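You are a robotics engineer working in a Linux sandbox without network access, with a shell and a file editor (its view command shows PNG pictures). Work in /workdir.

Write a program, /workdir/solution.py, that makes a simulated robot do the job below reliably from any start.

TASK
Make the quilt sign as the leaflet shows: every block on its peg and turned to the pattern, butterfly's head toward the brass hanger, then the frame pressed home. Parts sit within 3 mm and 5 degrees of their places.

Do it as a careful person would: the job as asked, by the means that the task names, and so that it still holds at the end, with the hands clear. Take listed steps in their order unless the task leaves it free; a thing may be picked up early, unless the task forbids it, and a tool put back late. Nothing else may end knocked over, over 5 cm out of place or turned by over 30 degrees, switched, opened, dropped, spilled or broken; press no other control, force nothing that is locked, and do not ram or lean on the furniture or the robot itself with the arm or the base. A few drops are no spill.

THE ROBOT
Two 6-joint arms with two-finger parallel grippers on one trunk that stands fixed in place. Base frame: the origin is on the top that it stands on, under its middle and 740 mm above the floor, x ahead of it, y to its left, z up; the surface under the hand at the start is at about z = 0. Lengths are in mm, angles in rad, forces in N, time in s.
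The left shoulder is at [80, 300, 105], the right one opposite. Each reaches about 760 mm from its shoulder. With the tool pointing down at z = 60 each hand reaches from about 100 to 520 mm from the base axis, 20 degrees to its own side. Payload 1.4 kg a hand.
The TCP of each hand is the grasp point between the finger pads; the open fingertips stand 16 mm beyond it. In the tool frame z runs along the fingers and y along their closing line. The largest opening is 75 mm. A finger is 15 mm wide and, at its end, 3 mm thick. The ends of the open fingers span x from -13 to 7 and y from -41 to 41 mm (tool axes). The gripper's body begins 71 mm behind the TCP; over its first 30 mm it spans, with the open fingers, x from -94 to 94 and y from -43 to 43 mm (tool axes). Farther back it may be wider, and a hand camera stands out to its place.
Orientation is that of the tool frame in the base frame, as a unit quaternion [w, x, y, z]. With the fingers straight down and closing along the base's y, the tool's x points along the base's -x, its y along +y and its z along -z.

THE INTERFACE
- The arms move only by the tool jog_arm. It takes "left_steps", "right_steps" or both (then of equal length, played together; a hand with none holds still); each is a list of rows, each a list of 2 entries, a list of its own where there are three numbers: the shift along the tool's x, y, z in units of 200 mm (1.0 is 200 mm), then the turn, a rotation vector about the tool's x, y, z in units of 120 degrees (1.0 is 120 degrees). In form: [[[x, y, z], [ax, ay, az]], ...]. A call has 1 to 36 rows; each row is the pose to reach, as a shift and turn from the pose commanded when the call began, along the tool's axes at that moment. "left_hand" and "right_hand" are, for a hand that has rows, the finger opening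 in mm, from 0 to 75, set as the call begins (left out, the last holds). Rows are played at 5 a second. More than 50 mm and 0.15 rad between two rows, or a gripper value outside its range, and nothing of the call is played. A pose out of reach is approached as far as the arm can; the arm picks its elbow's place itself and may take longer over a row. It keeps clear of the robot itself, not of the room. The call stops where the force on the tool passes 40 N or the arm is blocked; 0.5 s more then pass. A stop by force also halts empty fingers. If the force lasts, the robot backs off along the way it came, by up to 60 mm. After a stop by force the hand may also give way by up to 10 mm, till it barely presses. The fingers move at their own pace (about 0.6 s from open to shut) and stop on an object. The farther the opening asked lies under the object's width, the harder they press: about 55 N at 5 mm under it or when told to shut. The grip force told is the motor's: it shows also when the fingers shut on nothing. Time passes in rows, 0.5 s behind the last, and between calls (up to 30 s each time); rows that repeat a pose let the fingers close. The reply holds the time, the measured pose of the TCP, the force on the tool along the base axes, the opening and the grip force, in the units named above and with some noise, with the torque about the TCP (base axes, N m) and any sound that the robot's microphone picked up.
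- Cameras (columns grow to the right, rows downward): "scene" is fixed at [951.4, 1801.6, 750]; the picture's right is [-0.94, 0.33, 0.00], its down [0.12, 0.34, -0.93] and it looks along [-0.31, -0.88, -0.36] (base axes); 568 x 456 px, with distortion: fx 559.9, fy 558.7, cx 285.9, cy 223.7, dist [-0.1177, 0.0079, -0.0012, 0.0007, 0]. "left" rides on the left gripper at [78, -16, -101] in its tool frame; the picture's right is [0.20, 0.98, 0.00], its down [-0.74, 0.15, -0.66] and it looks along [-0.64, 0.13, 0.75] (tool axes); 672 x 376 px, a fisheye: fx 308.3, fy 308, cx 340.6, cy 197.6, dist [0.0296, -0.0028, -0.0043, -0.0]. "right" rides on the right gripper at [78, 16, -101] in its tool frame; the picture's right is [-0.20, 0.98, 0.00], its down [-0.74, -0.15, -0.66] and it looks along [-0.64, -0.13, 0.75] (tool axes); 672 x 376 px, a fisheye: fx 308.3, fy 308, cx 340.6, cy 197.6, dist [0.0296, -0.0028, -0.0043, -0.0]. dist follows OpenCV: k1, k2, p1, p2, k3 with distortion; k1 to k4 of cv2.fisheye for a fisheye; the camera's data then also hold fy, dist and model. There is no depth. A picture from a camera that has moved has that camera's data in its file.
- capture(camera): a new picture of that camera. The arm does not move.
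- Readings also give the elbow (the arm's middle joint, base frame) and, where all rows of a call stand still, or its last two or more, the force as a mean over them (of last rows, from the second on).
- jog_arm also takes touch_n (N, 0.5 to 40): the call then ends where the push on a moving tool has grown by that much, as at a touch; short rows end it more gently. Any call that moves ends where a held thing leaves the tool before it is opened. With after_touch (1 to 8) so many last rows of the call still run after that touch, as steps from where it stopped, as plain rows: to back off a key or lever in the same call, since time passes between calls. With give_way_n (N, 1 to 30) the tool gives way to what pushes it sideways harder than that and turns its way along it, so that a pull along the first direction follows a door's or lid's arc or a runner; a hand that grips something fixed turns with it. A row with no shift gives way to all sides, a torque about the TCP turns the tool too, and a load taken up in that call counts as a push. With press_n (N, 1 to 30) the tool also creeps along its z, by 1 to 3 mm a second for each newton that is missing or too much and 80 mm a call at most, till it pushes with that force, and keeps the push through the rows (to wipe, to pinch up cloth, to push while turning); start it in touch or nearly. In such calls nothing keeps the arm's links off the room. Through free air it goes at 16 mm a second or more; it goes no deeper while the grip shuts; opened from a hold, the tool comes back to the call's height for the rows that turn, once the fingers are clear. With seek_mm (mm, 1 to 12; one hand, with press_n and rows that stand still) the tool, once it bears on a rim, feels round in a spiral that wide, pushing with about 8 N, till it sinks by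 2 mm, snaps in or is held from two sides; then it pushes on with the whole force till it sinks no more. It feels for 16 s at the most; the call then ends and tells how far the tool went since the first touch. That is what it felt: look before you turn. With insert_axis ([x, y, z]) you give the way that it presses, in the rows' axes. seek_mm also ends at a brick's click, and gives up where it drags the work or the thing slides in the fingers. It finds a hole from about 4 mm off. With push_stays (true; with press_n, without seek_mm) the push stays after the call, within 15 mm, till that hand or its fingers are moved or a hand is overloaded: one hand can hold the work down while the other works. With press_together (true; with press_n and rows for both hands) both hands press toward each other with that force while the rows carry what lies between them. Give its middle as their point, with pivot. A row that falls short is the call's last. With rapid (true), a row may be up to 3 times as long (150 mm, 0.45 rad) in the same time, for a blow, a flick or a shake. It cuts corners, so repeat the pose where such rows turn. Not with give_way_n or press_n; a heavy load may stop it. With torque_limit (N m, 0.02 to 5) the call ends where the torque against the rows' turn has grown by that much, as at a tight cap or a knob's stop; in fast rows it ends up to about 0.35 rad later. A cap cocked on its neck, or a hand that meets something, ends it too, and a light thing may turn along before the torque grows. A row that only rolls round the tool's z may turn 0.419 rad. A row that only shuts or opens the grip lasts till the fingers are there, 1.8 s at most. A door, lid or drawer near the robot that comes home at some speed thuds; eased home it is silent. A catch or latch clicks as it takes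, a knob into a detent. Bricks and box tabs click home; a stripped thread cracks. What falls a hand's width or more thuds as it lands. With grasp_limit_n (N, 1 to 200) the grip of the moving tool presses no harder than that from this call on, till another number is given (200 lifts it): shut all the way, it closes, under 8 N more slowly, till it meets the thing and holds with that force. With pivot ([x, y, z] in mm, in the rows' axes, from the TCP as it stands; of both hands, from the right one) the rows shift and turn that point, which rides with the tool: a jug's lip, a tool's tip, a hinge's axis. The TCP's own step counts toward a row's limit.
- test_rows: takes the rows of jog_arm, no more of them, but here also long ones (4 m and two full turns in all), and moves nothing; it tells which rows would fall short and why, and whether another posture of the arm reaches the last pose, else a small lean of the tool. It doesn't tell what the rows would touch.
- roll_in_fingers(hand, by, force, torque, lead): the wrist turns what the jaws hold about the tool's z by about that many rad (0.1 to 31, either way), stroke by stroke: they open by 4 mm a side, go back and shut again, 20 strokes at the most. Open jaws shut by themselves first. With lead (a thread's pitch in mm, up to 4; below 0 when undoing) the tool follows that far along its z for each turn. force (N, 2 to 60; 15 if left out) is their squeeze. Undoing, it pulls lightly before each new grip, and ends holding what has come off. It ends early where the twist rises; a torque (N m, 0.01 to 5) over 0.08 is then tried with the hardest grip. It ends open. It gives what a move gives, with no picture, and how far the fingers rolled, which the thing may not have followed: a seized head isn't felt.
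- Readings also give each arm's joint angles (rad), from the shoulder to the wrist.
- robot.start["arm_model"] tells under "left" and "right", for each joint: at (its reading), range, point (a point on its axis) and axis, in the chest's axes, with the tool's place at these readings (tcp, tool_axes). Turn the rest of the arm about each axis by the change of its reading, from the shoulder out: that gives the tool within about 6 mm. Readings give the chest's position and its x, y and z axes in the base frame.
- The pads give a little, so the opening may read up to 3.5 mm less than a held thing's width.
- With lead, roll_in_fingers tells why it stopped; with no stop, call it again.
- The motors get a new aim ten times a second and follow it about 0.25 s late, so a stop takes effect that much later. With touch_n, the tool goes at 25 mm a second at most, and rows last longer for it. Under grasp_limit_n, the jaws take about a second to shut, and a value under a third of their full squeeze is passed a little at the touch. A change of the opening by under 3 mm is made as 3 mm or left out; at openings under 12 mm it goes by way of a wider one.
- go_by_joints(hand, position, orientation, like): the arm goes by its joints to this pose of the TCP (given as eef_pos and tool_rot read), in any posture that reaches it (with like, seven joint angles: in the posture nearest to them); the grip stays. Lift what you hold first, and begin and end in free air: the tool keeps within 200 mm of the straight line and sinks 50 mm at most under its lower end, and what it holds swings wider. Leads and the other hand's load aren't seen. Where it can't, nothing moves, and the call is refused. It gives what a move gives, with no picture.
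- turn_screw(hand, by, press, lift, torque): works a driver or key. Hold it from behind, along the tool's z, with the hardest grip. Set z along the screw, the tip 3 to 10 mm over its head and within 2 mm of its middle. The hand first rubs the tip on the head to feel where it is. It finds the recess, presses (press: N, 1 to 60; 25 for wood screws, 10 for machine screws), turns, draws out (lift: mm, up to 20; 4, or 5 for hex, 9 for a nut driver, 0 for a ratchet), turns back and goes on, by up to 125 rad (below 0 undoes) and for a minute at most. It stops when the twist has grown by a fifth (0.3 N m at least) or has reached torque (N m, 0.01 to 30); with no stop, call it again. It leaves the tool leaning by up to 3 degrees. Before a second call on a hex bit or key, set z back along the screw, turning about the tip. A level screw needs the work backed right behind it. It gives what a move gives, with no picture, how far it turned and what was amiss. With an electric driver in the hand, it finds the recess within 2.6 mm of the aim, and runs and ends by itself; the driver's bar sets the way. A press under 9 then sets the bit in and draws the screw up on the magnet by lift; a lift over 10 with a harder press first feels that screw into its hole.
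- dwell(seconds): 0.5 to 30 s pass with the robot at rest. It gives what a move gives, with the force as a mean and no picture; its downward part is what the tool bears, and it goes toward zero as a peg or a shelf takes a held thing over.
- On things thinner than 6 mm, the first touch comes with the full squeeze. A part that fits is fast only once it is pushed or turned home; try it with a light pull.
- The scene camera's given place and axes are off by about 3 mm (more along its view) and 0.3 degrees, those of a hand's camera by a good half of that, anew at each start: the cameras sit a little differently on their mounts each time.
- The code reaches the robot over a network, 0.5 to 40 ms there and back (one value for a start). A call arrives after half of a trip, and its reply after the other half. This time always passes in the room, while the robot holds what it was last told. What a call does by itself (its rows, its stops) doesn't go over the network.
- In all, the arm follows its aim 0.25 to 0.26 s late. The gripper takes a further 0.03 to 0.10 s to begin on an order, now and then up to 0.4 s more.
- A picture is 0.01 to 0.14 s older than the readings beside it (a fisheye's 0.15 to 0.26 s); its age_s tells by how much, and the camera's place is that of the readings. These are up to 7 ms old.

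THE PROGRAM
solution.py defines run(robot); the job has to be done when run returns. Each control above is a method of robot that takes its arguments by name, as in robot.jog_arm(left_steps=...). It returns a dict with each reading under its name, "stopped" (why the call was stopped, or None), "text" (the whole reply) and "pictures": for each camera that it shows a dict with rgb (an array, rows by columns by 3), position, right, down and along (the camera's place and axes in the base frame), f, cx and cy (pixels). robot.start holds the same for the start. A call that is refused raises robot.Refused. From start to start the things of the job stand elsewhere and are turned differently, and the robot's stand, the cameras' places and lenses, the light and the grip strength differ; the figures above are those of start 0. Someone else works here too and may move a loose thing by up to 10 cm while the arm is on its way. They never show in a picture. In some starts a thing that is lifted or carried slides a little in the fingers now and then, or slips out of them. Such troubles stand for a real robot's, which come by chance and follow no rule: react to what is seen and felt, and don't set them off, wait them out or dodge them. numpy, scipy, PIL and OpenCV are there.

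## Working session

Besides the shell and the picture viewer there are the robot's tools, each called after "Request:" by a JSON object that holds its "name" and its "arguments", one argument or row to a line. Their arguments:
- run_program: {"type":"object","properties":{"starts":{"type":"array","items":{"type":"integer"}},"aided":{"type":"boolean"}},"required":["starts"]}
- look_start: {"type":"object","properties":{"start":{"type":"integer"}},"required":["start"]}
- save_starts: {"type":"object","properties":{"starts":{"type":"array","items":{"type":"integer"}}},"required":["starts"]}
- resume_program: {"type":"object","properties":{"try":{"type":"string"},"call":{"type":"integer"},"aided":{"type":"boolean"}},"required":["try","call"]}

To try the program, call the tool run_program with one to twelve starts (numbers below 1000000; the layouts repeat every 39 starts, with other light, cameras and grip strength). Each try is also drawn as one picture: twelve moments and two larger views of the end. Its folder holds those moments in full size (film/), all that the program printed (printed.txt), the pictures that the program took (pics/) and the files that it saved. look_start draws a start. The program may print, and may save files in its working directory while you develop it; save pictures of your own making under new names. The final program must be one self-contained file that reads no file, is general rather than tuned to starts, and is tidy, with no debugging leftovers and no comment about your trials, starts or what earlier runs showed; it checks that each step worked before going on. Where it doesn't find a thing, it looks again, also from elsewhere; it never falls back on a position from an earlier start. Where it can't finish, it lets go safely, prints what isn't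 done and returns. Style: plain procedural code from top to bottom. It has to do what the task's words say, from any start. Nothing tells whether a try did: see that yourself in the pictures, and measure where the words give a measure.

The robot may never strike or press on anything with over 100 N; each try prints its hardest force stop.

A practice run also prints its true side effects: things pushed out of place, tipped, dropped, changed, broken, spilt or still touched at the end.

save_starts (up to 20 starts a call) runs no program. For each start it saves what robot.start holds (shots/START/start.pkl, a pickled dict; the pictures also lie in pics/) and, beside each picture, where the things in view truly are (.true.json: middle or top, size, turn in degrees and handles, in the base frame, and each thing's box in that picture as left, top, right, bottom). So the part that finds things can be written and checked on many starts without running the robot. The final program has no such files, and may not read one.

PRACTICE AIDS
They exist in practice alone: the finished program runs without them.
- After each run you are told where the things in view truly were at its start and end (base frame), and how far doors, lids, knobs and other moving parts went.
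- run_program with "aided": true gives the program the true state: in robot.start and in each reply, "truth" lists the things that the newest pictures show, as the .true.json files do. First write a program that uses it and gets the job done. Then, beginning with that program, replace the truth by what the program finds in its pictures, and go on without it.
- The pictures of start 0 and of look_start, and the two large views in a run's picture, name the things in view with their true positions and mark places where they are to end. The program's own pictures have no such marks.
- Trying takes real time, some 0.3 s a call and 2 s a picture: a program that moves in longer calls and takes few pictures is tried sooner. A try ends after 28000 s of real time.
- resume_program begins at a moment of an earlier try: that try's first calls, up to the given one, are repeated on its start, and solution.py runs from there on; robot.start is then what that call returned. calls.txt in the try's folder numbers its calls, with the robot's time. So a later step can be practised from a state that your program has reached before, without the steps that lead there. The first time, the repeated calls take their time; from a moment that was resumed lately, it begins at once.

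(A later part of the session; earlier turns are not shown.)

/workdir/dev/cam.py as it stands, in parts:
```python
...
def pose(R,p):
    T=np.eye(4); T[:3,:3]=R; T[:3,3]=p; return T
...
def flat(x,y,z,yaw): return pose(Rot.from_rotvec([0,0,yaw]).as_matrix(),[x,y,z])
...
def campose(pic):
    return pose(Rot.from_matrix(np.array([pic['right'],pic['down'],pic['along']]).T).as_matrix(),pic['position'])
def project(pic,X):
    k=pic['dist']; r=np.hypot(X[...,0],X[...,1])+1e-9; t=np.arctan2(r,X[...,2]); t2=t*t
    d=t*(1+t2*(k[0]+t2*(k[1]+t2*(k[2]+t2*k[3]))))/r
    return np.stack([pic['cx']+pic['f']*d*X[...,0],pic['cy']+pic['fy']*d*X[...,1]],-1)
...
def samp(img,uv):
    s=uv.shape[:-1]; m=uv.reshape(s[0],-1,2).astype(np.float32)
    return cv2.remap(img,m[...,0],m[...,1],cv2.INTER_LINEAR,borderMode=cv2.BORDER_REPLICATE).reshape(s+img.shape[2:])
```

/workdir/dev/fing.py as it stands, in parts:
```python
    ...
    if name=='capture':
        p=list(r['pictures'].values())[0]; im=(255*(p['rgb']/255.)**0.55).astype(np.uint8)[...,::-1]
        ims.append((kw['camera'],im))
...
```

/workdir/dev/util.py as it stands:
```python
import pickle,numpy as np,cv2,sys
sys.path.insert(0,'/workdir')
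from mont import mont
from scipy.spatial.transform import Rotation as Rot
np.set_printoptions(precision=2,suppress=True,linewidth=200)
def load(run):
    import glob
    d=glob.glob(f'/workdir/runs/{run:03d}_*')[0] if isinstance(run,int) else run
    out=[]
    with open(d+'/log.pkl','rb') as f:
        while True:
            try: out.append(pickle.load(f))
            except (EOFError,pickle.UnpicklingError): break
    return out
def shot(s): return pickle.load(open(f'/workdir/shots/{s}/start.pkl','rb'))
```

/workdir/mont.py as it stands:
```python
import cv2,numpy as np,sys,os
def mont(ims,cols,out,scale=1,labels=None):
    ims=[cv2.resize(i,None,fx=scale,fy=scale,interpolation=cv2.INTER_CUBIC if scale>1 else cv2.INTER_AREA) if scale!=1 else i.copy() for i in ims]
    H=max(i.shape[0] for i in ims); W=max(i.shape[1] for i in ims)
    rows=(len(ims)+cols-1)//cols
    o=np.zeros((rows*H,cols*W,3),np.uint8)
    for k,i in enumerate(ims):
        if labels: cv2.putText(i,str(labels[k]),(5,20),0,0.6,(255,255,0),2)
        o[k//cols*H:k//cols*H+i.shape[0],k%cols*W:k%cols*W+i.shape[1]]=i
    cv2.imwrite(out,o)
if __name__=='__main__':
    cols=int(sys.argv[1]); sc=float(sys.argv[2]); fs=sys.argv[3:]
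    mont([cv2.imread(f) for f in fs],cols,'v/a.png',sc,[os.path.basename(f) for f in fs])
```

View /workdir/v/a.png

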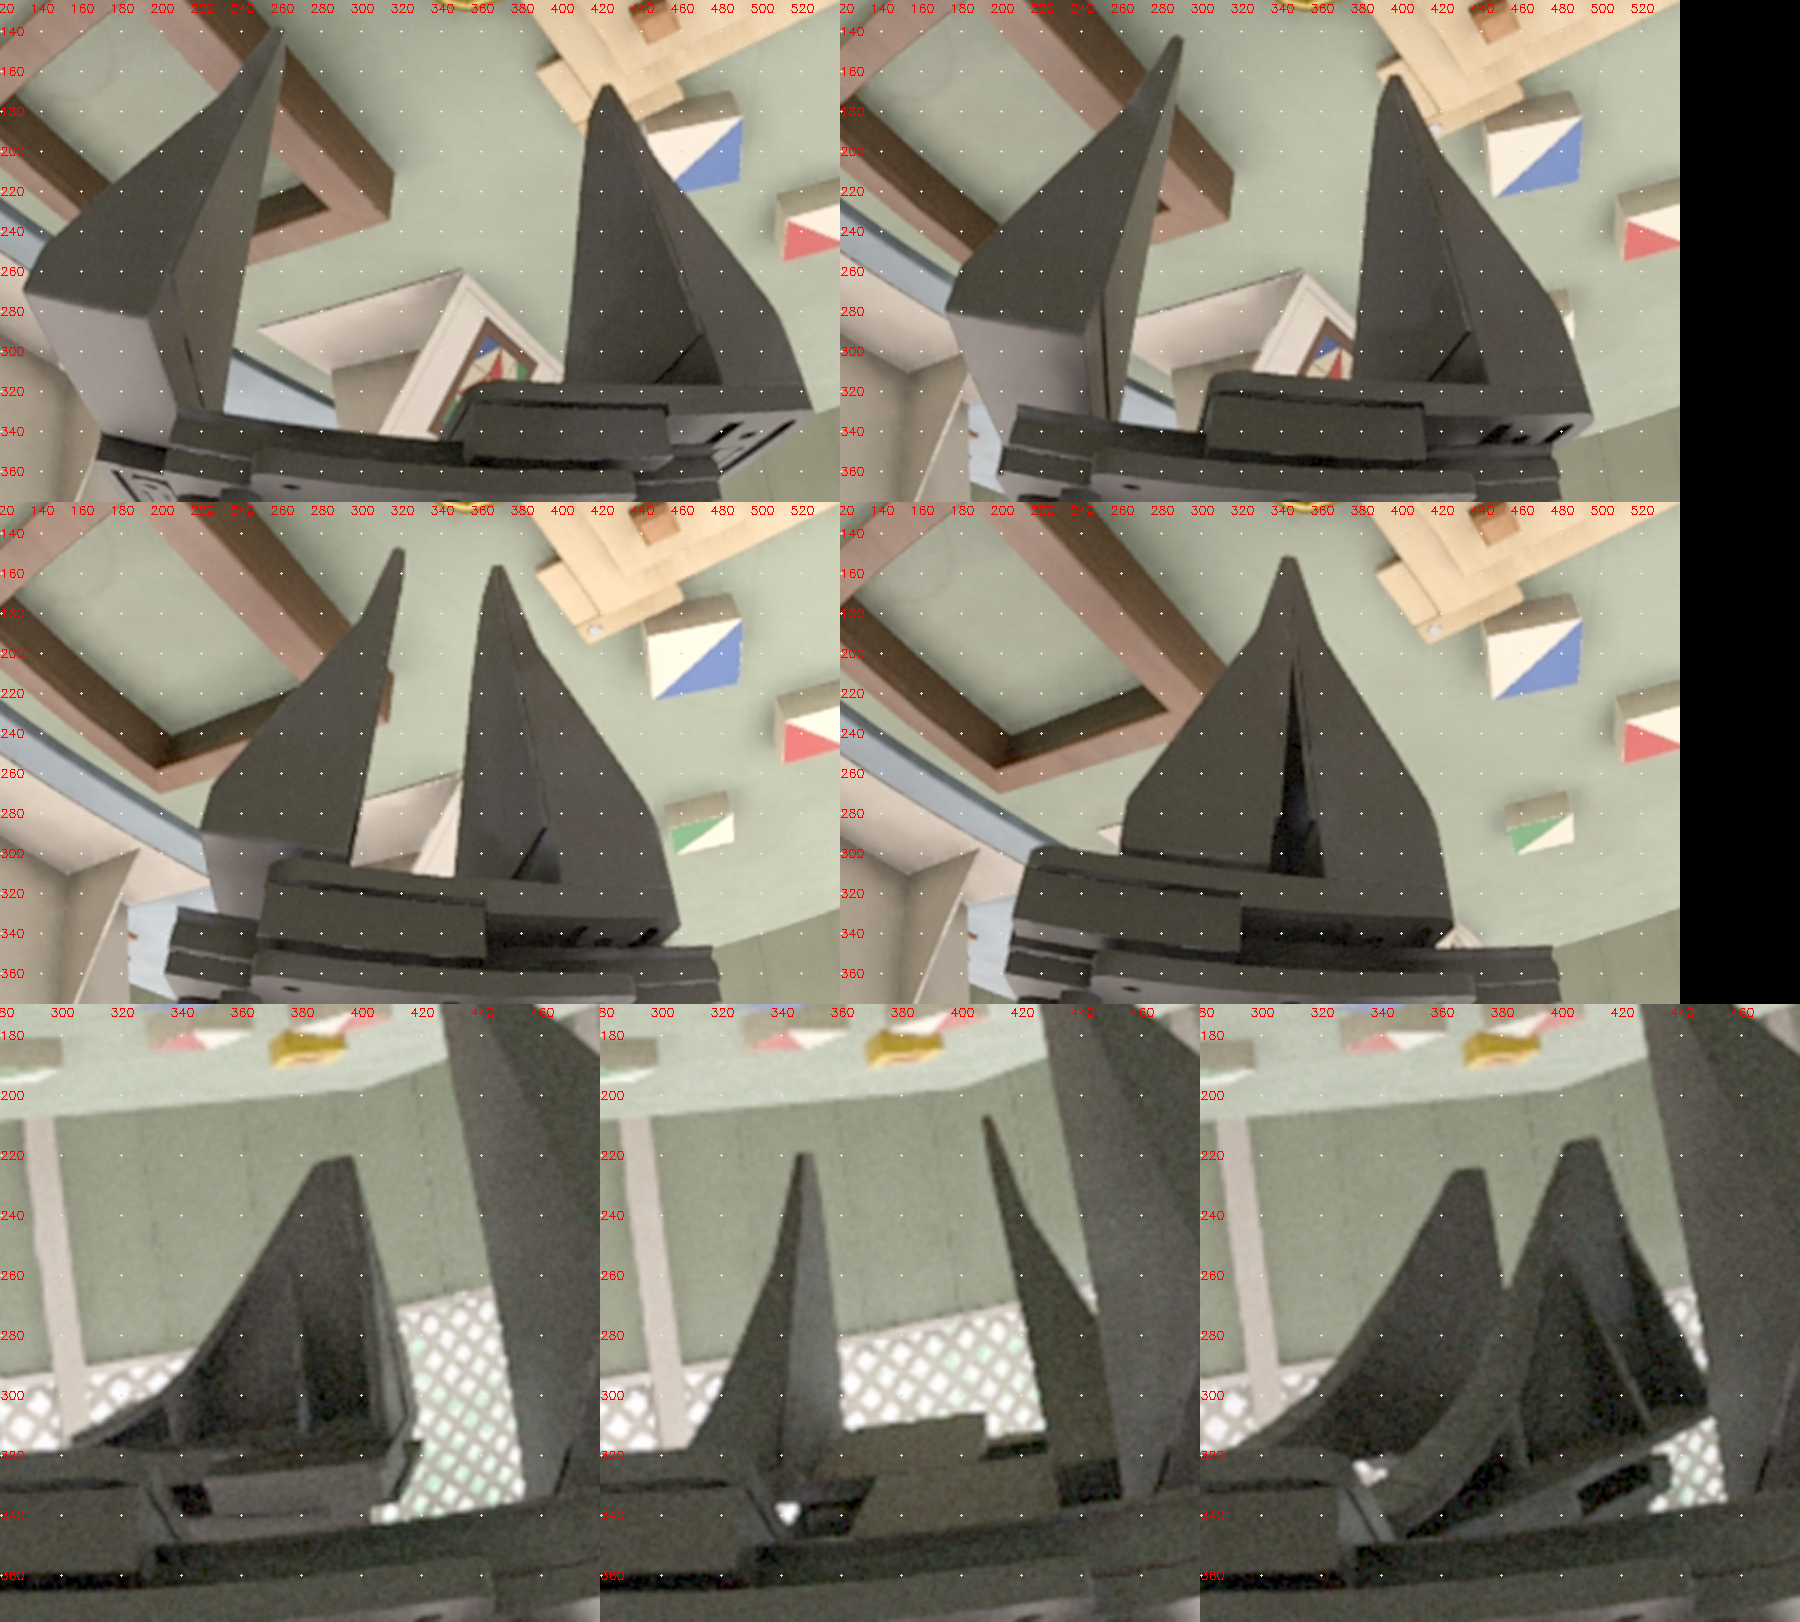

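```bash
cd /workdir/dev; cat > fing2.py <<'E'
from util import *; from cam import *
from scipy.optimize import least_squares
from scipy.ndimage import gaussian_filter1d
L=load(5); pics=[r['pictures']['left'] for n,name,kw,r in L if name=='capture' and kw['camera']=='left']; gaps=[75,48,20,0]
M=pose(Rot.from_matrix(np.array([[0.2028,0.9792,0],[-0.7385,0.1530,-0.6566],[-0.6430,0.1332,0.7542]]).T).as_matrix(),[77.7,-16.1,-101.8])
pts={'A':[[(131,269),(173,279),(219,289),(259,299)],[(139,250),(180,260),(226,267),(263,274)],[(228,175),(262,181),(299,186),(328,190)],[(257.5,139),(286,142),(317,147),(340,151)],[(262,140),(290.5,143),(321,148)],[(261,160),(289,163)],[(231,330),(259,333)]],
'B':[[(525,328),(495,332),(459,335),(426,337)],[(506,279),(476,278),(444,277),(416,277)],[(446,203),(416,198),(386,196),(361,193)],[(424.5,167),(398.5,162),(370.5,156),(348,151)],[(420,167),(394,162),(366,156)],[(414,183),(389,178),(362,171)],[(402,316),(376,312),(347,311)]]}
V={}
for k,s in (('A',-1),('B',1)):
    V[k]=[]
    for o in pts[k]:
        f=lambda X:np.concatenate([project(pics[0],app(inv(M),X+[0,s*g/2,0]))-uv for g,uv in zip(gaps,o)])
        r=least_squares(f,np.zeros(3)); V[k].append(r.x); print(k,r.x,abs(r.fun).max().round(1))
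V=np.array([V['A'],V['B']]); 
def samples(V,g,segs):
    X=[];D=[]
    for f,s in ((0,-1),(1,1)):
        for a,n in segs:
            for t in (np.arange(n)+.5)/n*(0.8 if n>1 else 1)+(0.1 if n>1 else 0):
                X.append(V[f,a]*(1-t)+V[f,a+1]*t+[0,s*g/2,0]); D.append((V[f,a+1]-V[f,a])*-s)
    return np.array(X),np.array(D)
def meas(pic,T,X,D,R):
    uv=project(pic,app(T,X)); t=project(pic,app(T,X+0.01*D))-uv; t/=np.linalg.norm(t,axis=1)[:,None]; n=np.c_[t[:,1],-t[:,0]]
    s=np.arange(-R-2,R+2.01,0.25); img=pic['rgb'].astype(np.float32).mean(2)
    pr=samp(img,uv[:,None]+s[None,:,None]*n[:,None]); g=gaussian_filter1d(pr,3,axis=1,order=1)*4
    gg=g*np.exp(-0.5*(s/R)**2); i=gg[:,8:-8].argmax(1)+8; r=np.arange(len(i))
    for _ in range(3): i=(i+np.sign(g[r,i+1]-g[r,i-1]).astype(int)*(np.maximum(g[r,i+1],g[r,i-1])>g[r,i])).clip(2,len(s)-3)
    o=s[i]+0.25*np.clip(0.5*(g[r,i-1]-g[r,i+1])/(g[r,i-1]-2*g[r,i]+g[r,i+1]-1e-9),-1,1)
    return uv+o[:,None]*n,n,(g[r,i]>12)*1.
segs=[(1,12),(2,8),(3,1),(4,3),(5,14)]
for R in (3,2,2):
    Ms=[meas(p,inv(M),*samples(V,g,segs if g>30 else segs[:2+(g>0)]),R) for p,g in zip(pics,gaps)]
    def res(v):
        W=V+v.reshape(V.shape)
        return np.concatenate([v/10]+[((project(p,app(inv(M),samples(W,g,segs if g>30 else segs[:2+(g>0)])[0]))-uv)*n).sum(1)*w for p,g,(uv,n,w) in zip(pics,gaps,Ms)])
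    r=least_squares(res,np.zeros(V.size),loss='cauchy',f_scale=0.4); V=V+r.x.reshape(V.shape); print(np.median(abs(r.fun)),abs(r.fun).max())
print(V)
X,D=samples(V,75,segs); offs=[]
for s in range(40):
  for h in('left','right'):
    p=dict(shot(s)['pictures'][h]); F=np.diag([1,1 if h=='left' else -1,1,1.]); Mh=F@M@np.diag([1 if h=='left' else -1,1,1,1.])
    Xh=app(F,X); Dh=app(F,D)*F[1,1]; d=np.zeros(3)
    for R in (9,4,2,2):
        uv,n,w=meas(p,inv(Mh),Xh+d,Dh,R)
        r=least_squares(lambda v:((project(p,app(inv(Mh),Xh+v))-uv)*n).sum(1)*w,d,loss='cauchy',f_scale=R/5); d=r.x
    offs.append(np.r_[d*np.diag(F)[:3],np.median(abs(r.fun)),w.sum()])
offs=np.array(offs); print(offs[:8]); print(offs[0::2].mean(0),offs[1::2].mean(0),offs.std(0),offs.max(0),offs.min(0))
print(repr((V+offs[:,:3].mean(0)).round(2)))
E
python3 fing2.py
```

```text
A [  4.96 -23.19 -61.03] 2.9
A [  5.79 -23.08 -54.34] 1.0
A [  5.42  -6.3  -14.19] 1.1
A [ 4.32 -1.48 16.02] 1.1
A [ 2.13  0.23 19.19] 0.9
A [-8.37  0.65 17.88] 0.7
A [-64.08  -2.27 -43.07] 0.8
B [  3.73  23.89 -67.45] 3.2
B [  1.44  25.15 -44.99] 2.3
B [ 2.08  8.15 -6.99] 2.1
B [ 4.62  2.63 16.1 ] 1.1
B [ 2.16  1.64 18.98] 0.5
B [-7.24  1.98 18.77] 1.6
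B [-49.42   3.32 -32.56] 1.2
0.09095679176256018 2.7000392198499337
0.07030796207598602 2.2967511360952617
0.07035163911496528 2.260271813077085
[[[  4.96 -23.19 -61.03]
  [  7.37 -22.59 -54.58]
  [  5.24  -5.93 -12.14]
  [  7.13  -0.93  15.03]
  [  0.96   0.55  18.38]
  [-14.01   1.3    9.85]
  [-62.58  -1.89 -44.59]]

 [[  3.73  23.89 -67.45]
  [  4.8   22.67 -46.03]
  [  4.53   8.16 -10.75]
  [  4.38   3.34  16.62]
  [  2.65   1.52  18.44]
  [ -8.35   0.46  15.6 ]
  [-50.84   3.07 -31.49]]]
[[-0.09  0.05 -0.05  0.19 76.  ]
 [ 3.33 -1.06 -3.07  0.12 72.  ]
 [ 2.43 -1.   -3.69  0.23 75.  ]
 [ 2.84  0.28 -3.4   0.13 61.  ]
 [ 0.94 -2.08 -0.72  0.22 76.  ]
 [ 4.    0.62 -3.61  0.15 72.  ]
 [ 2.15 -1.5  -2.42  0.18 75.  ]
 [ 4.09 -1.69 -2.23  0.15 71.  ]]
[ 1.76 -1.04 -2.    0.18 71.38] [ 2.02 -0.95 -2.65  0.14 69.38] [1.39 1.06 1.71 0.04 5.34] [ 5.28  1.2   1.53  0.34 76.  ] [-1.32 -3.51 -5.73  0.06 52.  ]
array([[[  6.85, -24.18, -63.36],
        [  9.26, -23.59, -56.91],
        [  7.13,  -6.93, -14.47],
        [  9.02,  -1.93,  12.7 ],
        [  2.85,  -0.45,  16.06],
        [-12.12,   0.3 ,   7.52],
        [-60.69,  -2.89, -46.92]],

       [[  5.62,  22.9 , -69.78],
        [  6.69,  21.67, -48.36],
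        [  6.42,   7.17, -13.07],
        [  6.27,   2.35,  14.3 ],
        [  4.53,   0.52,  16.11],
        [ -6.46,  -0.53,  13.27],
        [-48.95,   2.07, -33.82]]])
```

```bash
cd /workdir/dev; python3 - <<'E'
from util import *; from cam import *
import json
out=[];lab=[]
for s in range(40):
    p=shot(s)['pictures']['left']
    for t in json.load(open(f'/workdir/shots/{s}/pics/000_left.true.json'))['things']:
        if 'butterfly' in t['name']:
            T=inv(campose(p))@flat(*t['centre'][:2],20,np.radians(t['yaw']))
            if np.linalg.norm(T[:3,3])>250: continue
            g=np.stack(np.meshgrid(np.arange(-50,50,0.3),np.arange(50,-50,-0.3),[0]),-1)[:,:,0]
            out.append(samp(p['rgb'],project(p,app(T,g)))[...,::-1]); lab.append(s)
for s in (0,1,5,13):
    p=shot(s)['pictures']['left']
    for t in json.load(open(f'/workdir/shots/{s}/pics/000_left.true.json'))['things']:
        if 'quilt block' in t['name']:
            T=inv(campose(p))@flat(*t['centre'][:2],20,np.radians(t['yaw']))
            if np.linalg.norm(T[:3,3])>230 or project(p,T[:3,3])[1]<20: continue
            out.append(samp(p['rgb'],project(p,app(T,g)))[...,::-1]); lab.append(s)
mont(out[-15:],5,'/workdir/v/a.png',labels=lab[-15:])
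E
```

```text
(no output)
```

View /workdir/v/a.png

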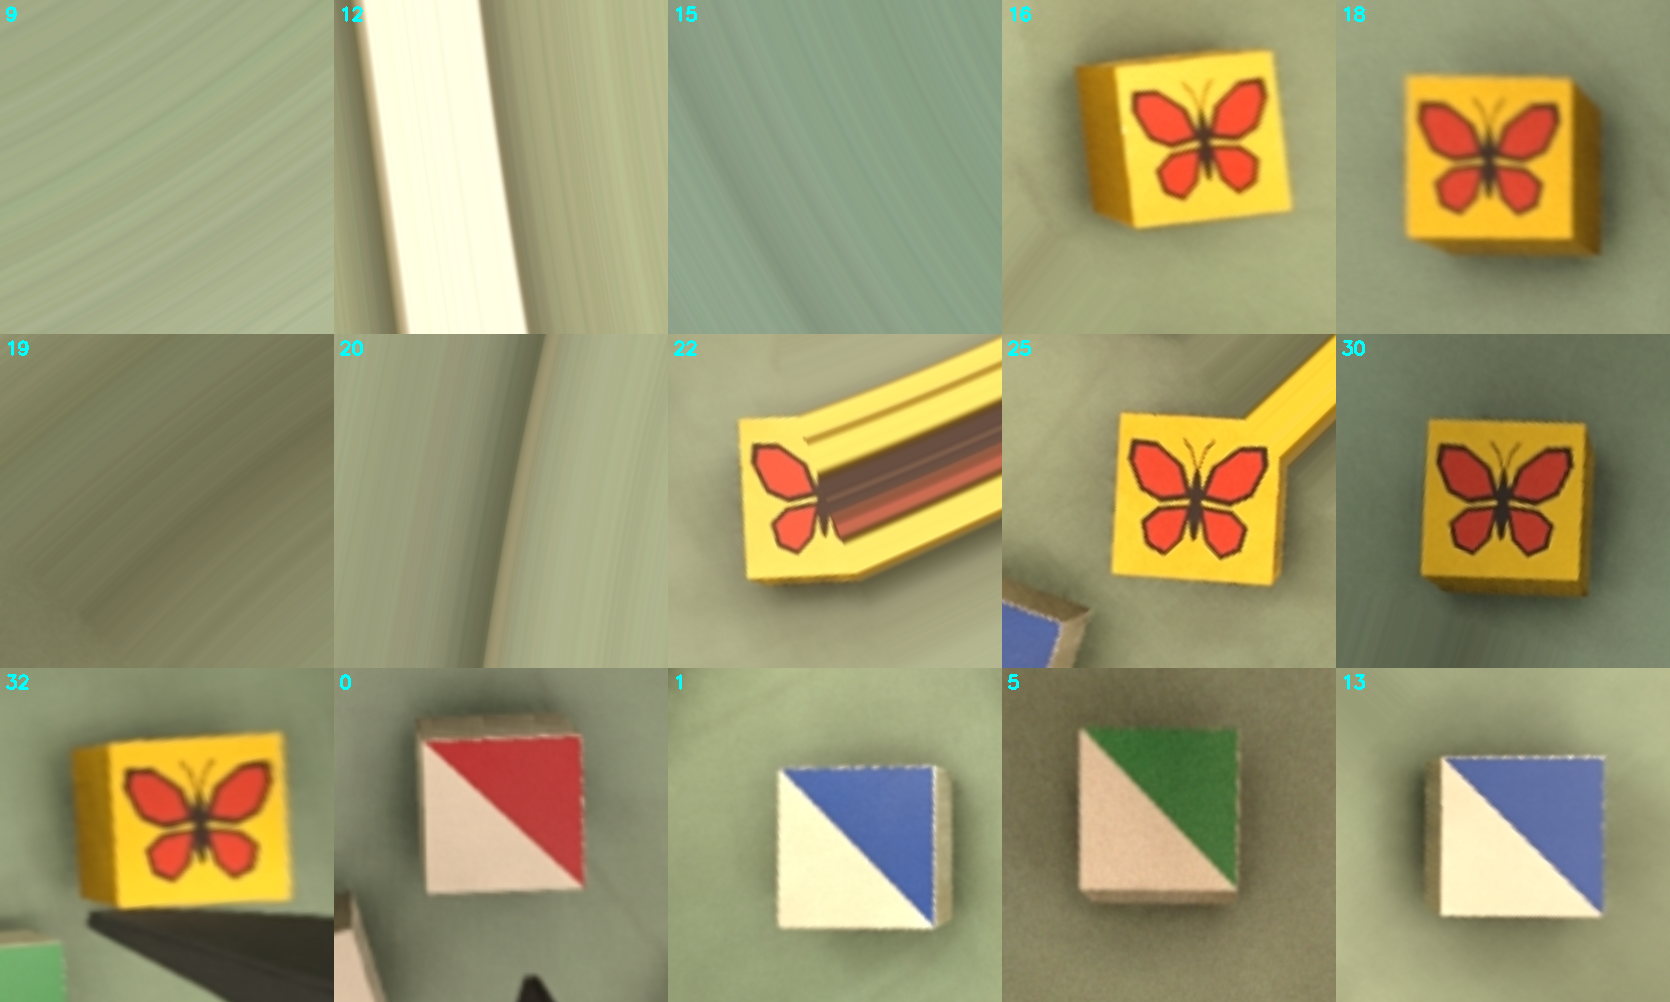

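```bash
mkdir -p /workdir/src; cd /workdir/src; cat > a_geom.py <<'E'
import cv2
import numpy as np
from scipy import ndimage
from scipy.spatial.transform import Rotation

DEG = np.pi / 180
QUARTER = np.pi / 2
HANDS = ("left", "right")
SIDE = {"left": 1, "right": -1}

# The parts, in mm. A block's frame lies in the middle of its underside, with the painted corner
# toward (+x, +y) or the butterfly's head toward +y. The board's +y points at the hanger.
BLOCK_HALF, BLOCK_TOP = 24.0, 20.0
BOARD_HALF, RIM_TOP, FIELD_HALF, FIELD_TOP = 92.8, 11.7, 75.0, 17.0
PITCH, PEG_HALF, PEG_TIP_HALF, PEG_SHOULDER, PEG_TOP = 49.0, 8.0, 5.5, 25.1, 28.0
FRAME_HALF, FRAME_INNER, FRAME_TOP = 93.0, 75.0, 35.0
SIGN_TOP = FIELD_TOP + BLOCK_TOP

# The leaflet's friendship star, row by row from the hanger: (column, row) -> (kind, quarter turns).
PATTERN = {(-1, 1): ("blue", 1), (0, 1): ("red", 2), (1, 1): ("green", 0),
           (-1, 0): ("red", 3), (0, 0): ("butterfly", 0), (1, 0): ("red", 1),
           (-1, -1): ("green", 2), (0, -1): ("red", 0), (1, -1): ("blue", 3)}

# The left hand in its tool frame; the right one is its mirror image.
TIP = np.array([-2.0, 0.0, 16.0])
CAMERA_AT = np.array([77.7, -16.1, -101.8])
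CAMERA_AXES = np.array([[0.2028, 0.9792, 0.0], [-0.7385, 0.1530, -0.6566], [-0.6430, 0.1332, 0.7542]]).T
FINGER_OUTLINES = np.array([
    [[6.85, -24.18, -63.36], [9.26, -23.59, -56.91], [7.13, -6.93, -14.47], [9.02, -1.93, 12.7],
     [2.85, -0.45, 16.06], [-12.12, 0.3, 7.52], [-60.69, -2.89, -46.92]],
    [[5.62, 22.9, -69.78], [6.69, 21.67, -48.36], [6.42, 7.17, -13.07], [6.27, 2.35, 14.3],
     [4.53, 0.52, 16.11], [-6.46, -0.53, 13.27], [-48.95, 2.07, -33.82]]])


# ---------------------------------------------------------------- rigid motions

def turn(axis, angle):
    """Rotation matrices about x, y or z (0, 1 or 2) for an angle or an array of angles."""
    angle = np.asarray(angle, float)
    i, j = (axis + 1) % 3, (axis + 2) % 3
    R = np.zeros(angle.shape + (3, 3))
    R[..., axis, axis] = 1
    R[..., i, i] = R[..., j, j] = np.cos(angle)
    R[..., j, i] = np.sin(angle)
    R[..., i, j] = -np.sin(angle)
    return R


def pose(R, p):
    R, p = np.asarray(R, float), np.asarray(p, float)
    T = np.zeros(np.broadcast_shapes(R.shape[:-2], p.shape[:-1]) + (4, 4))
    T[..., :3, :3], T[..., :3, 3], T[..., 3, 3] = R, p, 1
    return T


def flat(x, y, z, yaw=0.0):
    return pose(turn(2, yaw), [x, y, z])


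def inverse(T):
    return np.linalg.inv(T)


def apply(T, points):
    return np.asarray(points, float) @ T[:3, :3].T + T[:3, 3]


def from_step(step):
    return pose(Rotation.from_rotvec(step[3:]).as_matrix(), step[:3])


def to_step(T):
    return np.r_[T[:3, 3], Rotation.from_matrix(T[:3, :3]).as_rotvec()]


def yaw_of(T):
    return np.arctan2(T[1, 0] - T[0, 1], T[0, 0] + T[1, 1])


def lean_of(T):
    return np.arccos(np.clip(T[2, 2], -1, 1))


def levelled(T, z=0.0):
    return flat(T[0, 3], T[1, 3], z, yaw_of(T))


def wrap(angle, period=2 * np.pi):
    return (angle + period / 2) % period - period / 2


def apart(A, B):
    return np.hypot(*(A[:2, 3] - B[:2, 3]))


def spread(across, up, lean_deg, yaw_deg):
    """The information matrix of a pose that is known to within these standard deviations."""
    return np.diag(1 / np.array([across, across, up, lean_deg * DEG, lean_deg * DEG, yaw_deg * DEG]) ** 2)


def slot_pose(slot):
    return flat(slot[0] * PITCH, slot[1] * PITCH, FIELD_TOP, PATTERN[slot][1] * QUARTER)

E
cat > b_vision.py <<'E'

# ---------------------------------------------------------------- pictures

def project(view, points):
    """Pixels of points that are given in the frame of a fisheye camera."""
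    k = view["dist"]
    r = np.hypot(points[..., 0], points[..., 1]) + 1e-9
    t = np.arctan2(r, points[..., 2])
    t2 = np.minimum(t * t, 2.5)
    scale = t * (1 + t2 * (k[0] + t2 * (k[1] + t2 * (k[2] + t2 * k[3])))) / r
    return np.stack([view["cx"] + view["f"] * scale * points[..., 0],
                     view["cy"] + view["fy"] * scale * points[..., 1]], -1)


def rays(view, pixels):
    k = view["dist"]
    x, y = (pixels[..., 0] - view["cx"]) / view["f"], (pixels[..., 1] - view["cy"]) / view["fy"]
    d = np.hypot(x, y) + 1e-9
    t = d
    for _ in range(6):
        t2 = t * t
        t = d / (1 + t2 * (k[0] + t2 * (k[1] + t2 * (k[2] + t2 * k[3]))))
    return np.stack([np.sin(t) * x / d, np.sin(t) * y / d, np.cos(t)], -1)


def sample(image, pixels):
    grid = pixels.reshape(len(pixels), -1, 2).astype(np.float32)
    values = cv2.remap(image, grid[..., 0], grid[..., 1], cv2.INTER_LINEAR)
    return values.reshape(pixels.shape[:-1] + image.shape[2:])


def nominal_mount(hand):
    mirror = np.diag([1, SIDE[hand], 1])
    axes = mirror @ CAMERA_AXES @ np.diag([SIDE[hand], 1, 1])
    return pose(Rotation.from_matrix(axes).as_matrix(), mirror @ CAMERA_AT)


def finger_outlines(hand, gap):
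    return (FINGER_OUTLINES + np.array([[[0, -gap / 2, 0]], [[0, gap / 2, 0]]])) * [1, SIDE[hand], 1]


def table_tint(rgb):
    """Where the green table top lies in this camera's (log R/G, log B/G)."""
    soft = cv2.GaussianBlur(rgb.astype(np.float32), (0, 0), 2) + 8
    u, v = np.log(soft[..., 0] / soft[..., 1]), np.log(soft[..., 2] / soft[..., 1])
    near = (u > -0.18) & (u < 0.07) & (v > -0.38) & (v < -0.12) & (soft[..., 1] > 65)
    return np.array([np.median(u[near]), np.median(v[near])]) if near.any() else np.array([-0.03, -0.24])


def make_view(picture, hand, gap, mount, tint):
    """A hand's picture with its colour layers and the mask of what the gripper leaves in sight."""
    view = {key: picture[key] for key in ("f", "fy", "cx", "cy", "dist")}
    view["image"] = picture["rgb"].astype(np.float32)
    soft = cv2.GaussianBlur(view["image"], (0, 0), 0.9) + 8
    u = np.log(soft[..., 0] / soft[..., 1]) - tint[0]
    v = np.log(soft[..., 2] / soft[..., 1]) - tint[1]
    light = soft.max(2)
    layers = {"red": (u > 0.42) & (v > 0.02 - 0.25 * (u - 0.42)) & (light > 70),
              "green": (u < -0.17) & (v < 0.0) & (light > 45),
              "blue": (v > 0.46) & (light > 70),
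              "butterfly": (v < -0.42 - 0.2 * np.maximum(u, 0)) & (light > 70),
              "table": (u > -0.12) & (u < 0.07) & (abs(v) < 0.13) & (light > 55),
              "wood": (u > 0.11) & (u < 0.7) & (v < 0.15) & (v > -0.5)}
    view.update({name: layer.astype(np.float32) for name, layer in layers.items()})
    view.update(redness=u.astype(np.float32), blueness=v.astype(np.float32), light=light)
    height, width = light.shape
    clear = np.zeros((height, width), np.uint8)
    cv2.circle(clear, (round(view["cx"]), round(view["cy"])), round(1.07 * view["f"]), 1, -1)
    clear[[0, -1]] = clear[:, [0, -1]] = 0
    body = np.array([[-8, -25 - gap / 2, -61], [5, -15 - gap / 2, -65], [5, gap / 2 - 45, -65], [5, gap / 2 - 45, -60],
                     [5, 25 + gap / 2, -65], [5, 65, -110], [5, -65, -110]]) * [1, SIDE[hand], 1]
    for outline in list(finger_outlines(hand, gap)) + [body]:
        steps = np.linspace(0, len(outline) - 1, 6 * len(outline) - 5)
        dense = np.stack([np.interp(steps, np.arange(len(outline)), c) for c in outline.T], -1)
        pixels = project(view, apply(inverse(mount), dense))
        if outline is not body:
            pixels = np.vstack([[pixels[0, 0], height], pixels, [pixels[-1, 0], height]])
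        cv2.fillPoly(clear, [np.round(pixels).astype(np.int32)], 0)
    view["clear"] = cv2.erode(clear, np.ones((7, 7), np.uint8)).astype(np.float32)
    return view


# ---------------------------------------------------------------- fitting edge models to a picture

# What the inner side of an edge looks like against the outer one, as weights of log R, G and B.
ANY, LIGHTER, DARKER = (0, 0, 0), (1, 1, 1), (-1, -1, -1)
CONTRAST = {"red": (1, -1, 0), "green": (-1, 1, 0), "blue": (-1, 0, 1), "butterfly": LIGHTER}


def edge(a, b, count, contrast, weight=1.0, margin=0.1):
    """Points along an edge as rows: place, direction, contrast, weight. Its inner side lies to the left."""
    a, b = np.array(a, float), np.array(b, float)
    places = a + np.linspace(margin, 1 - margin, count)[:, None] * (b - a)
    rest = np.r_[(b - a) / np.linalg.norm(b - a), contrast, weight]
    return np.hstack([places, np.tile(rest, (count, 1))])


def moved_edges(T, edges):
    return np.hstack([apply(T, edges[:, :3]), edges[:, 3:6] @ T[:3, :3].T, edges[:, 6:]])


def box(T, half, top):
    return T @ flat(0, 0, top / 2), np.array([half, half, top / 2]) if np.isscalar(half) else np.r_[half, top / 2]


def unhidden(edges, eye, boxes):
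    """The edge points that none of the boxes covers from this eye point."""
    keep = np.ones(len(edges), bool)
    for T, half in boxes:
        start = apply(inverse(T), eye)
        way = apply(inverse(T), edges[:, :3]) - start + 1e-9
        low, high = (-half - 1.2 - start) / way, (half + 1.2 - start) / way
        enter, leave = np.minimum(low, high).max(1), np.maximum(low, high).min(1)
        keep &= ~((enter < leave) & (enter < 1) & (leave > 0))
    return edges[keep]


def block_edges(kind, eye):
    h, top = BLOCK_HALF, BLOCK_TOP
    parts = []
    if kind != "butterfly":
        parts.append(edge([-h, h, top], [h, -h, top], 14, DARKER))
    facing = [(eye @ turn(2, k * QUARTER))[0] - h for k in range(4)]
    for k in range(4):
        contrast = CONTRAST[kind] if k < 2 else LIGHTER
        side = [edge([h, -h, top], [h, h, top], 10, contrast)]
        if facing[k] > 0.25 * eye[2]:
            side.append(edge([h, -h, 0], [h, h, 0], 8, ANY, 0.3))
            if facing[(k + 1) % 4] < 0:
                side.append(edge([h, h, 0], [h, h, top], 3, ANY, 0.3, 0.25))
            if facing[k - 1] < 0:
                side.append(edge([h, -h, top], [h, -h, 0], 3, ANY, 0.3, 0.25))
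        parts.append(moved_edges(flat(0, 0, 0, k * QUARTER), np.vstack(side)))
    return np.vstack(parts)


def peg_edges(eye):
    corners = np.array([[x * half, y * half, z] for x in (-1, 1) for y in (-1, 1) for half, z in
                        ((PEG_HALF, FIELD_TOP), (PEG_HALF, PEG_SHOULDER), (PEG_TIP_HALF, PEG_TOP))])
    seen = (corners - eye)[:, :2] / (eye[2] - corners[:, 2:])
    hull = cv2.convexHull(seen.astype(np.float32), returnPoints=False)[:, 0]
    pairs = [(corners[i], corners[j]) for i, j in zip(hull, np.roll(hull, -1))]
    return np.vstack([edge(a, b, 3, DARKER, margin=0.25) for a, b in pairs if np.linalg.norm(a - b) > 9])


def board_edges(placed, eye):
    """The board's rim, its bare pegs and the blocks on it; placed maps slots to their blocks' poses."""
    rim = edge([BOARD_HALF, -55, RIM_TOP], [BOARD_HALF, 55, RIM_TOP], 20, LIGHTER, 0.7, 0.0)
    parts = [moved_edges(flat(0, 0, 0, k * QUARTER), rim) for k in range(4)]
    for slot in PATTERN:
        if slot not in placed:
            T = flat(slot[0] * PITCH, slot[1] * PITCH, 0)
            parts.append(moved_edges(T, peg_edges(eye - T[:3, 3])))
    boxes = {slot: box(T, BLOCK_HALF, BLOCK_TOP) for slot, T in placed.items()}
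    parts = [unhidden(np.vstack(parts), eye, boxes.values())]
    for slot, T in placed.items():
        own = moved_edges(T, block_edges(PATTERN[slot][0], apply(inverse(T), eye)))
        own[:, 9] *= 0.3
        parts.append(unhidden(own, eye, [b for other, b in boxes.items() if other != slot]))
    return np.vstack(parts)


def frame_edges(eye):
    a, b, top = FRAME_HALF, FRAME_INNER, FRAME_TOP
    parts = []
    for k in range(4):
        along = (eye @ turn(2, k * QUARTER))[0]
        side = [edge([a, -a, top], [a, a, top], 24, LIGHTER if along > a + 10 else (1, -1, 0), margin=0.04),
                edge([b, b, top], [b, -b, top], 20, LIGHTER if along < b - 10 else (1, -1, 0), margin=0.05)]
        if along > a + 0.15 * eye[2]:
            side.append(edge([a, -a, 0], [a, a, 0], 16, DARKER, 0.4))
        parts.append(moved_edges(flat(0, 0, 0, k * QUARTER), np.vstack(side)))
    return np.vstack(parts)


def find_edges(view, edges, reach_mm, mask=True):
    """For edge points in the camera's frame: which are in sight, which were found, and where."""
    pixels = project(view, edges[:, :3])
    along = project(view, edges[:, :3] + 0.01 * edges[:, 3:6]) - pixels
    along /= np.linalg.norm(along, axis=1)[:, None] + 1e-12
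    inward = np.c_[along[:, 1], -along[:, 0]]
    reach = np.clip(reach_mm * view["f"] / np.linalg.norm(edges[:, :3], axis=1), 1.5, 16)[:, None]
    offsets = np.arange(-np.ceil(reach.max()) - 3, np.ceil(reach.max()) + 3.1, 0.5)
    lines = pixels[:, None] + offsets[:, None] * inward[:, None]
    colours = sum(sample(view["image"], lines + k * along[:, None]) for k in (-1, 0, 1)) / 3
    slope = 2 * np.linalg.norm(ndimage.gaussian_filter1d(colours, 1.4, axis=1, order=1), axis=2)
    logs = np.log(colours + 8)
    agrees = np.einsum("nsc,nc->ns", np.roll(logs, -3, 1) - np.roll(logs, 3, 1), edges[:, 6:9]) >= 0
    clear = sample(view["clear"], lines) > 0.5 if mask else np.ones(slope.shape, bool)
    peak = (slope > np.roll(slope, 1, 1)) & (slope >= np.roll(slope, -1, 1)) & (slope > 7)
    score = np.sqrt(slope) * np.exp(-0.5 * (offsets / reach) ** 2) * (peak & agrees & clear & (abs(offsets) <= reach))
    rows, best = np.arange(len(edges)), score.argmax(1).clip(1, len(offsets) - 2)
    before, at, after = slope[rows, best - 1], slope[rows, best], slope[rows, best + 1]
    shift = offsets[best] + 0.25 * np.clip((before - after) / (before - 2 * at + after - 1e-9), -2, 2)
    return clear[:, len(offsets) // 2], score[rows, best] > 0, pixels + shift[:, None] * inward, inward


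def fit_model(view, model, guess, prior, reaches, boxes=(), mask=True):
    """Refines a thing's pose in the camera's frame. model(eye) gives its edges, boxes may hide some.
    Gives the pose, what the picture tells of it, and the share and number of edge points that fit."""
    T, info, share, count = guess, np.zeros((6, 6)), 0.0, 0
    for reach in reaches:
        edges = model(inverse(T)[:3, 3])
        edges = unhidden(edges, inverse(T)[:3, 3], [(inverse(T) @ B, half) for B, half in boxes])
        if len(edges) < 6:
            return {"pose": guess, "info": info * 0, "share": 0.0, "count": 0}
        in_sight, found, pixels, inward = find_edges(view, moved_edges(T, edges), reach, mask)
        points = edges[:, :3]
        scale = np.maximum(0.5, 0.3 * reach * view["f"] / np.linalg.norm(apply(T, points), axis=1))
        nudges = [from_step(step) for step in np.eye(6) * 1e-4]
        for _ in range(4):
            errors = np.array([((project(view, apply(T @ N, points)) - pixels) * inward).sum(1)
                               for N in [np.eye(4)] + nudges])
            J = (errors[1:] - errors[0]).T / 1e-4
            weights = edges[:, 9] * found * in_sight / (1 + (errors[0] / scale) ** 2) / 0.4 ** 2
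            info = J.T @ (weights[:, None] * J)
            pull = J.T @ (weights * errors[0]) + prior @ to_step(inverse(guess) @ T)
            T = T @ from_step(-np.linalg.solve(info + prior, pull))
        fits = found & in_sight & (abs(errors[0]) < 0.9)
        share, count = edges[fits, 9].sum() / max(edges[in_sight, 9].sum(), 1e-9), int(fits.sum())
    return {"pose": T, "info": info, "share": share, "count": count}


def measure_mount(view, hand, gap):
    """The camera's true place on the hand, from where it sees the open fingers."""
    parts = []
    for outline, sense in zip(finger_outlines(hand, gap), (SIDE[hand], -SIDE[hand])):
        for k, count in ((1, 12), (2, 8), (4, 3), (5, 14)):
            parts.append(edge(*outline[k:k + 2][::sense], count, DARKER))
        parts.append(edge(*outline[3:5][::sense], 2, DARKER, margin=0.4))
    fit = fit_model(view, lambda eye: np.vstack(parts), inverse(nominal_mount(hand)), spread(3, 3, 0.05, 0.05),
                    (4, 2, 1, 0.6), mask=False)
    return inverse(fit["pose"]), fit["share"]


# ---------------------------------------------------------------- finding things in top views

def top_view(view, camera, layers, centre, half, cell, z):
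    """The named layers as seen from above on the plane at z, and where that plane is in sight."""
    steps = np.arange(-half, half + cell / 2, cell)
    x, y = np.meshgrid(centre[0] + steps, centre[1] + steps)
    points = apply(inverse(camera), np.stack([x, y, np.full(x.shape, z)], -1))
    pixels = project(view, points)
    return np.stack([sample(view[name], pixels) for name in layers], -1), sample(view["clear"], pixels)


def best_match(image, shape, size, centre, cell, yaws):
    """The score and pose with which the weights shape(x, y) fit a top view best."""
    steps = np.arange(-(size // cell), size // cell + 1) * cell
    x, y = np.meshgrid(steps, steps)
    best = (-np.inf, None)
    for yaw in yaws:
        c, s = np.cos(yaw), np.sin(yaw)
        weights = shape(c * x + s * y, c * y - s * x).astype(np.float32)
        scores = cv2.matchTemplate(image.astype(np.float32), weights / abs(weights).sum(), cv2.TM_CCORR)
        row, column = np.unravel_index(scores.argmax(), scores.shape)
        if scores[row, column] > best[0]:
            shift = (np.array([column, row]) - (len(scores) - 1) / 2) * cell
            best = (scores[row, column], flat(centre[0] + shift[0], centre[1] + shift[1], 0, yaw))
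    return best


def triangle_shape(x, y):
    depth = np.minimum(BLOCK_HALF - np.maximum(x, y), (x + y) / np.sqrt(2))
    return np.where(depth > 0, 1.0, -1.0 * ((depth > -7) & (np.hypot(x, y) < 40)))


def wings(x, y):
    upper = np.hypot((0.74 * (abs(x) - 12) + 0.67 * (y - 8)) / 11.5, (0.74 * (y - 8) - 0.67 * (abs(x) - 12)) / 6.5)
    return (upper < 1) | (np.hypot((abs(x) - 9) / 6.3, (y + 10) / 7.3) < 1) | ((abs(x) < 2) & (abs(y + 1) < 10))


def butterfly_shape(x, y):
    square = np.maximum(abs(x), abs(y))
    return np.where(square < BLOCK_HALF, 1.0 - 2.0 * wings(x, y), -0.3 * (square < BLOCK_HALF + 6))


def on_top(view, T, layer, keep):
    """Samples of a layer on the part keep(x, y) of a block's top, as far as it is in sight."""
    x, y = (a.ravel() for a in np.meshgrid(*[np.arange(-21, 22, 2.0)] * 2))
    pixels = project(view, apply(T, np.c_[x, y, np.full(len(x), BLOCK_TOP)][keep(x, y)]))
    return sample(view[layer], pixels)[sample(view["clear"], pixels) > 0.5]


def face_score(view, T, kind):
    """From -1 to 1: how well the top of a block at this pose shows the kind's pattern, turned that way."""
    if kind == "butterfly":
        painted = on_top(view, T, kind, lambda x, y: ~wings(x, y) & (wings(x, -y) | wings(y, x) | wings(y, -x)))
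        plain = on_top(view, T, kind, lambda x, y: wings(x, y) & ~(wings(x, -y) & wings(y, x) & wings(y, -x)))
    else:
        painted = on_top(view, T, kind, lambda x, y: x + y > 5)
        plain = on_top(view, T, kind, lambda x, y: x + y < -5)
    return painted.mean() - plain.mean() if min(len(painted), len(plain)) > 20 else 0.0


def table_around(view, T, half):
    """The share of bare table in a ring around a thing."""
    angles = np.arange(0, 2 * np.pi, 0.1)
    ring = np.c_[np.cos(angles), np.sin(angles), 0 * angles]
    ring *= (half + 7) / abs(ring).max(1)[:, None]
    ring = unhidden(ring, inverse(T)[:3, 3], [box(np.eye(4), half, BLOCK_TOP)])
    pixels = project(view, apply(T, ring))
    values = sample(view["table"], pixels)[sample(view["clear"], pixels) > 0.5]
    return values.mean() if len(values) > 5 else 0.0


def fit_block(view, kind, guess, prior, reaches=(4, 2.5, 1.2, 0.7), boxes=()):
    fit = fit_model(view, lambda eye: block_edges(kind, eye), guess, prior, reaches, boxes)
    fit.update(kind=kind, face=face_score(view, fit["pose"], kind), range=np.linalg.norm(fit["pose"][:3, 3]))
    return fit


def find_blocks(view, camera, prior, base_z=0.0, near=None):
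    """The blocks that lie face up at this height, each as a fit with its pose in the camera's frame."""
    found = []
    for kind in ("butterfly", "red", "green", "blue"):
        mask = (view[kind] * view["clear"] > 0.5).astype(np.uint8)
        if kind == "butterfly":
            mask = cv2.morphologyEx(mask, cv2.MORPH_CLOSE, np.ones((5, 5), np.uint8))
        _, _, stats, middles = cv2.connectedComponentsWithStats(mask)
        for area, middle in zip(stats[1:, 4], middles[1:]):
            ray = camera[:3, :3] @ rays(view, middle)
            if area < 30 or ray[2] > -0.3:
                continue
            distance = (base_z + BLOCK_TOP - camera[2, 3]) / ray[2]
            centre = camera[:3, 3] + distance * ray
            size = area * (distance / view["f"]) ** 2 / -ray[2]
            if not 350 < size < (6000 if kind == "butterfly" else 2600) or distance > 750:
                continue
            if near is not None and np.hypot(*(centre[:2] - near[0])) > near[1]:
                continue
            layer, clear = top_view(view, camera, [kind], centre, 70, 2, base_z + BLOCK_TOP)
            shape = butterfly_shape if kind == "butterfly" else triangle_shape
            score, T = best_match((2 * layer[..., 0] - 1) * clear, shape, 42, centre, 2, np.arange(0, 360, 5) * DEG)
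            if score < 0.35:
                continue
            fit = fit_block(view, kind, inverse(camera) @ flat(0, 0, base_z) @ T, prior)
            fit.update(match=score, table=table_around(view, fit["pose"], BLOCK_HALF))
            known = any(np.linalg.norm((fit["pose"] - other["pose"])[:3, 3]) < 35 for other in found)
            if fit["share"] > 0.6 and fit["count"] >= 28 and fit["face"] > (0.25 if kind == "butterfly" else 0.7) and not known:
                found.append(fit)
    return found

E
cat > ../dev/lib.py <<'E'
import glob,sys
from util import *
for _f in sorted(glob.glob('/workdir/src/*.py')): exec(compile(open(_f).read(),_f,'exec'))
def campose(pic):
    return pose(Rotation.from_matrix(np.array([pic['right'],pic['down'],pic['along']]).T).as_matrix(),pic['position'])
def draw(view,items,k=2,mask=True):
    im=cv2.resize(view['image'].astype(np.uint8)[...,::-1],None,fx=k,fy=k,interpolation=cv2.INTER_CUBIC)
    if mask:
        c,_=cv2.findContours(cv2.resize(view['clear'].astype(np.uint8),None,fx=k,fy=k,interpolation=0),cv2.RETR_LIST,cv2.CHAIN_APPROX_NONE); cv2.drawContours(im,c,-1,(255,128,0),1)
    for it in items:
        T,model=it[:2]; e=model(inverse(T)[:3,3])
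        if len(it)>2: e=unhidden(e,inverse(T)[:3,3],[(inverse(T)@B,h) for B,h in it[2]])
        if not len(e): continue
        ins,found,px,n=find_edges(view,moved_edges(T,e),0.6,mask)
        pr=project(view,apply(T,e[:,:3])); ok=found&(np.linalg.norm(pr-px,axis=1)<0.9)
        for p,a,b in zip(pr,ins,ok):
            if a: cv2.circle(im,(int((p[0]+.5)*k),int((p[1]+.5)*k)),1,(0,255,0) if b else (255,0,255),-1)
    return im
E
cat > ../dev/t_blocks.py <<'E'
from lib import *
import json,time
ims=[];rows=[]
for s in range(40):
  for h in HANDS:
    d=shot(s); p=d['pictures'][h]; tint=table_tint(p['rgb']); t0=time.time()
    v=make_view(p,h,75,nominal_mount(h),tint); M,sh=measure_mount(v,h,75); v=make_view(p,h,75,M,tint)
    C=campose(p); F=find_blocks(v,C,spread(10,8,3,10))
    tr=[t for t in json.load(open(f'/workdir/shots/{s}/pics/000_{h}.true.json'))['things'] if 'block' in t['name']]
    o=[]
    for f in F:
        W=C@f['pose']; c=[t for t in tr if f['kind'] in t['name'] and np.hypot(*(W[:2,3]-t['centre'][:2]))<70]
        c.sort(key=lambda t:np.hypot(*(W[:2,3]-t['centre'][:2])))
        e=np.degrees(wrap(yaw_of(W)-c[0]['yaw']*DEG)) if c else 999
        if abs(e)>12: print('BAD',s,h,f['kind'],W[:3,3],e,{k:round(float(f[k]),2) for k in('share','count','face','match','table','range')})
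        else: rows.append([f[k] for k in('share','count','face','match','table','range')]+[f['kind']=='butterfly'])
    if s<3: print(s,h,(M-nominal_mount(h))[:3,3],sh,len(F),time.time()-t0)
    ims.append(draw(v,[(f['pose'],lambda e,k=f['kind']:block_edges(k,e)) for f in F],1))
rows=np.array(rows); print(len(rows)); print(np.percentile(rows[rows[:,-1]==0],[0,5,50,100],axis=0)); print(np.percentile(rows[rows[:,-1]==1],[0,5,50,100],axis=0))
mont(ims[0:24:2],3,'/workdir/v/a.png')
E
cd ../dev; python3 t_blocks.py
```

```text
0 left [-0.46  0.48 -0.21] 0.01282051282051282 5 0.4560282230377197
0 right [-2.52 -1.99  1.22] 0.038461538461538464 1 0.18996477127075195
1 left [ 0.24 -0.39 -6.42] 0.038461538461538464 3 0.37374091148376465
1 right [ 0.22 -0.86  2.11] 0.0641025641025641 0 0.12581086158752441
2 left [-2.94 -0.67 -1.88] 0.038461538461538464 2 0.30863308906555176
2 right [0. 0. 0.] 0.0 0 0.12773633003234863
BAD 5 left red [673.65 313.19  -2.47] 999 {'share': 0.64, 'count': 30.0, 'face': 0.78, 'match': 0.58, 'table': 0.0, 'range': 415.03}
BAD 10 left red [656.56 678.24   0.71] 999 {'share': 0.64, 'count': 30.0, 'face': 0.87, 'match': 0.38, 'table': 0.02, 'range': 564.82}
BAD 10 left red [667.19 721.3   -2.67] 999 {'share': 0.67, 'count': 44.0, 'face': 0.71, 'match': 0.61, 'table': 0.0, 'range': 603.29}
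BAD 37 left red [708.29 237.11   2.47] 999 {'share': 0.78, 'count': 29.0, 'face': 0.89, 'match': 0.62, 'table': 0.0, 'range': 445.99}
152
[[  0.84  33.     0.82   0.37   0.43 217.53   0.  ]
 [  0.87  38.6    0.96   0.63   0.89 231.39   0.  ]
 [  0.97  60.     1.     0.85   1.   274.07   0.  ]
 [  1.    76.     1.     0.94   1.   574.27   0.  ]]
[[  0.98  34.     0.36   0.44   0.98 222.37   1.  ]
 [  0.98  39.4    0.37   0.44   0.99 236.76   1.  ]
 [  1.    53.     0.55   0.62   1.   301.49   1.  ]
 [  1.    62.     0.7    0.75   1.   369.01   1.  ]]
```

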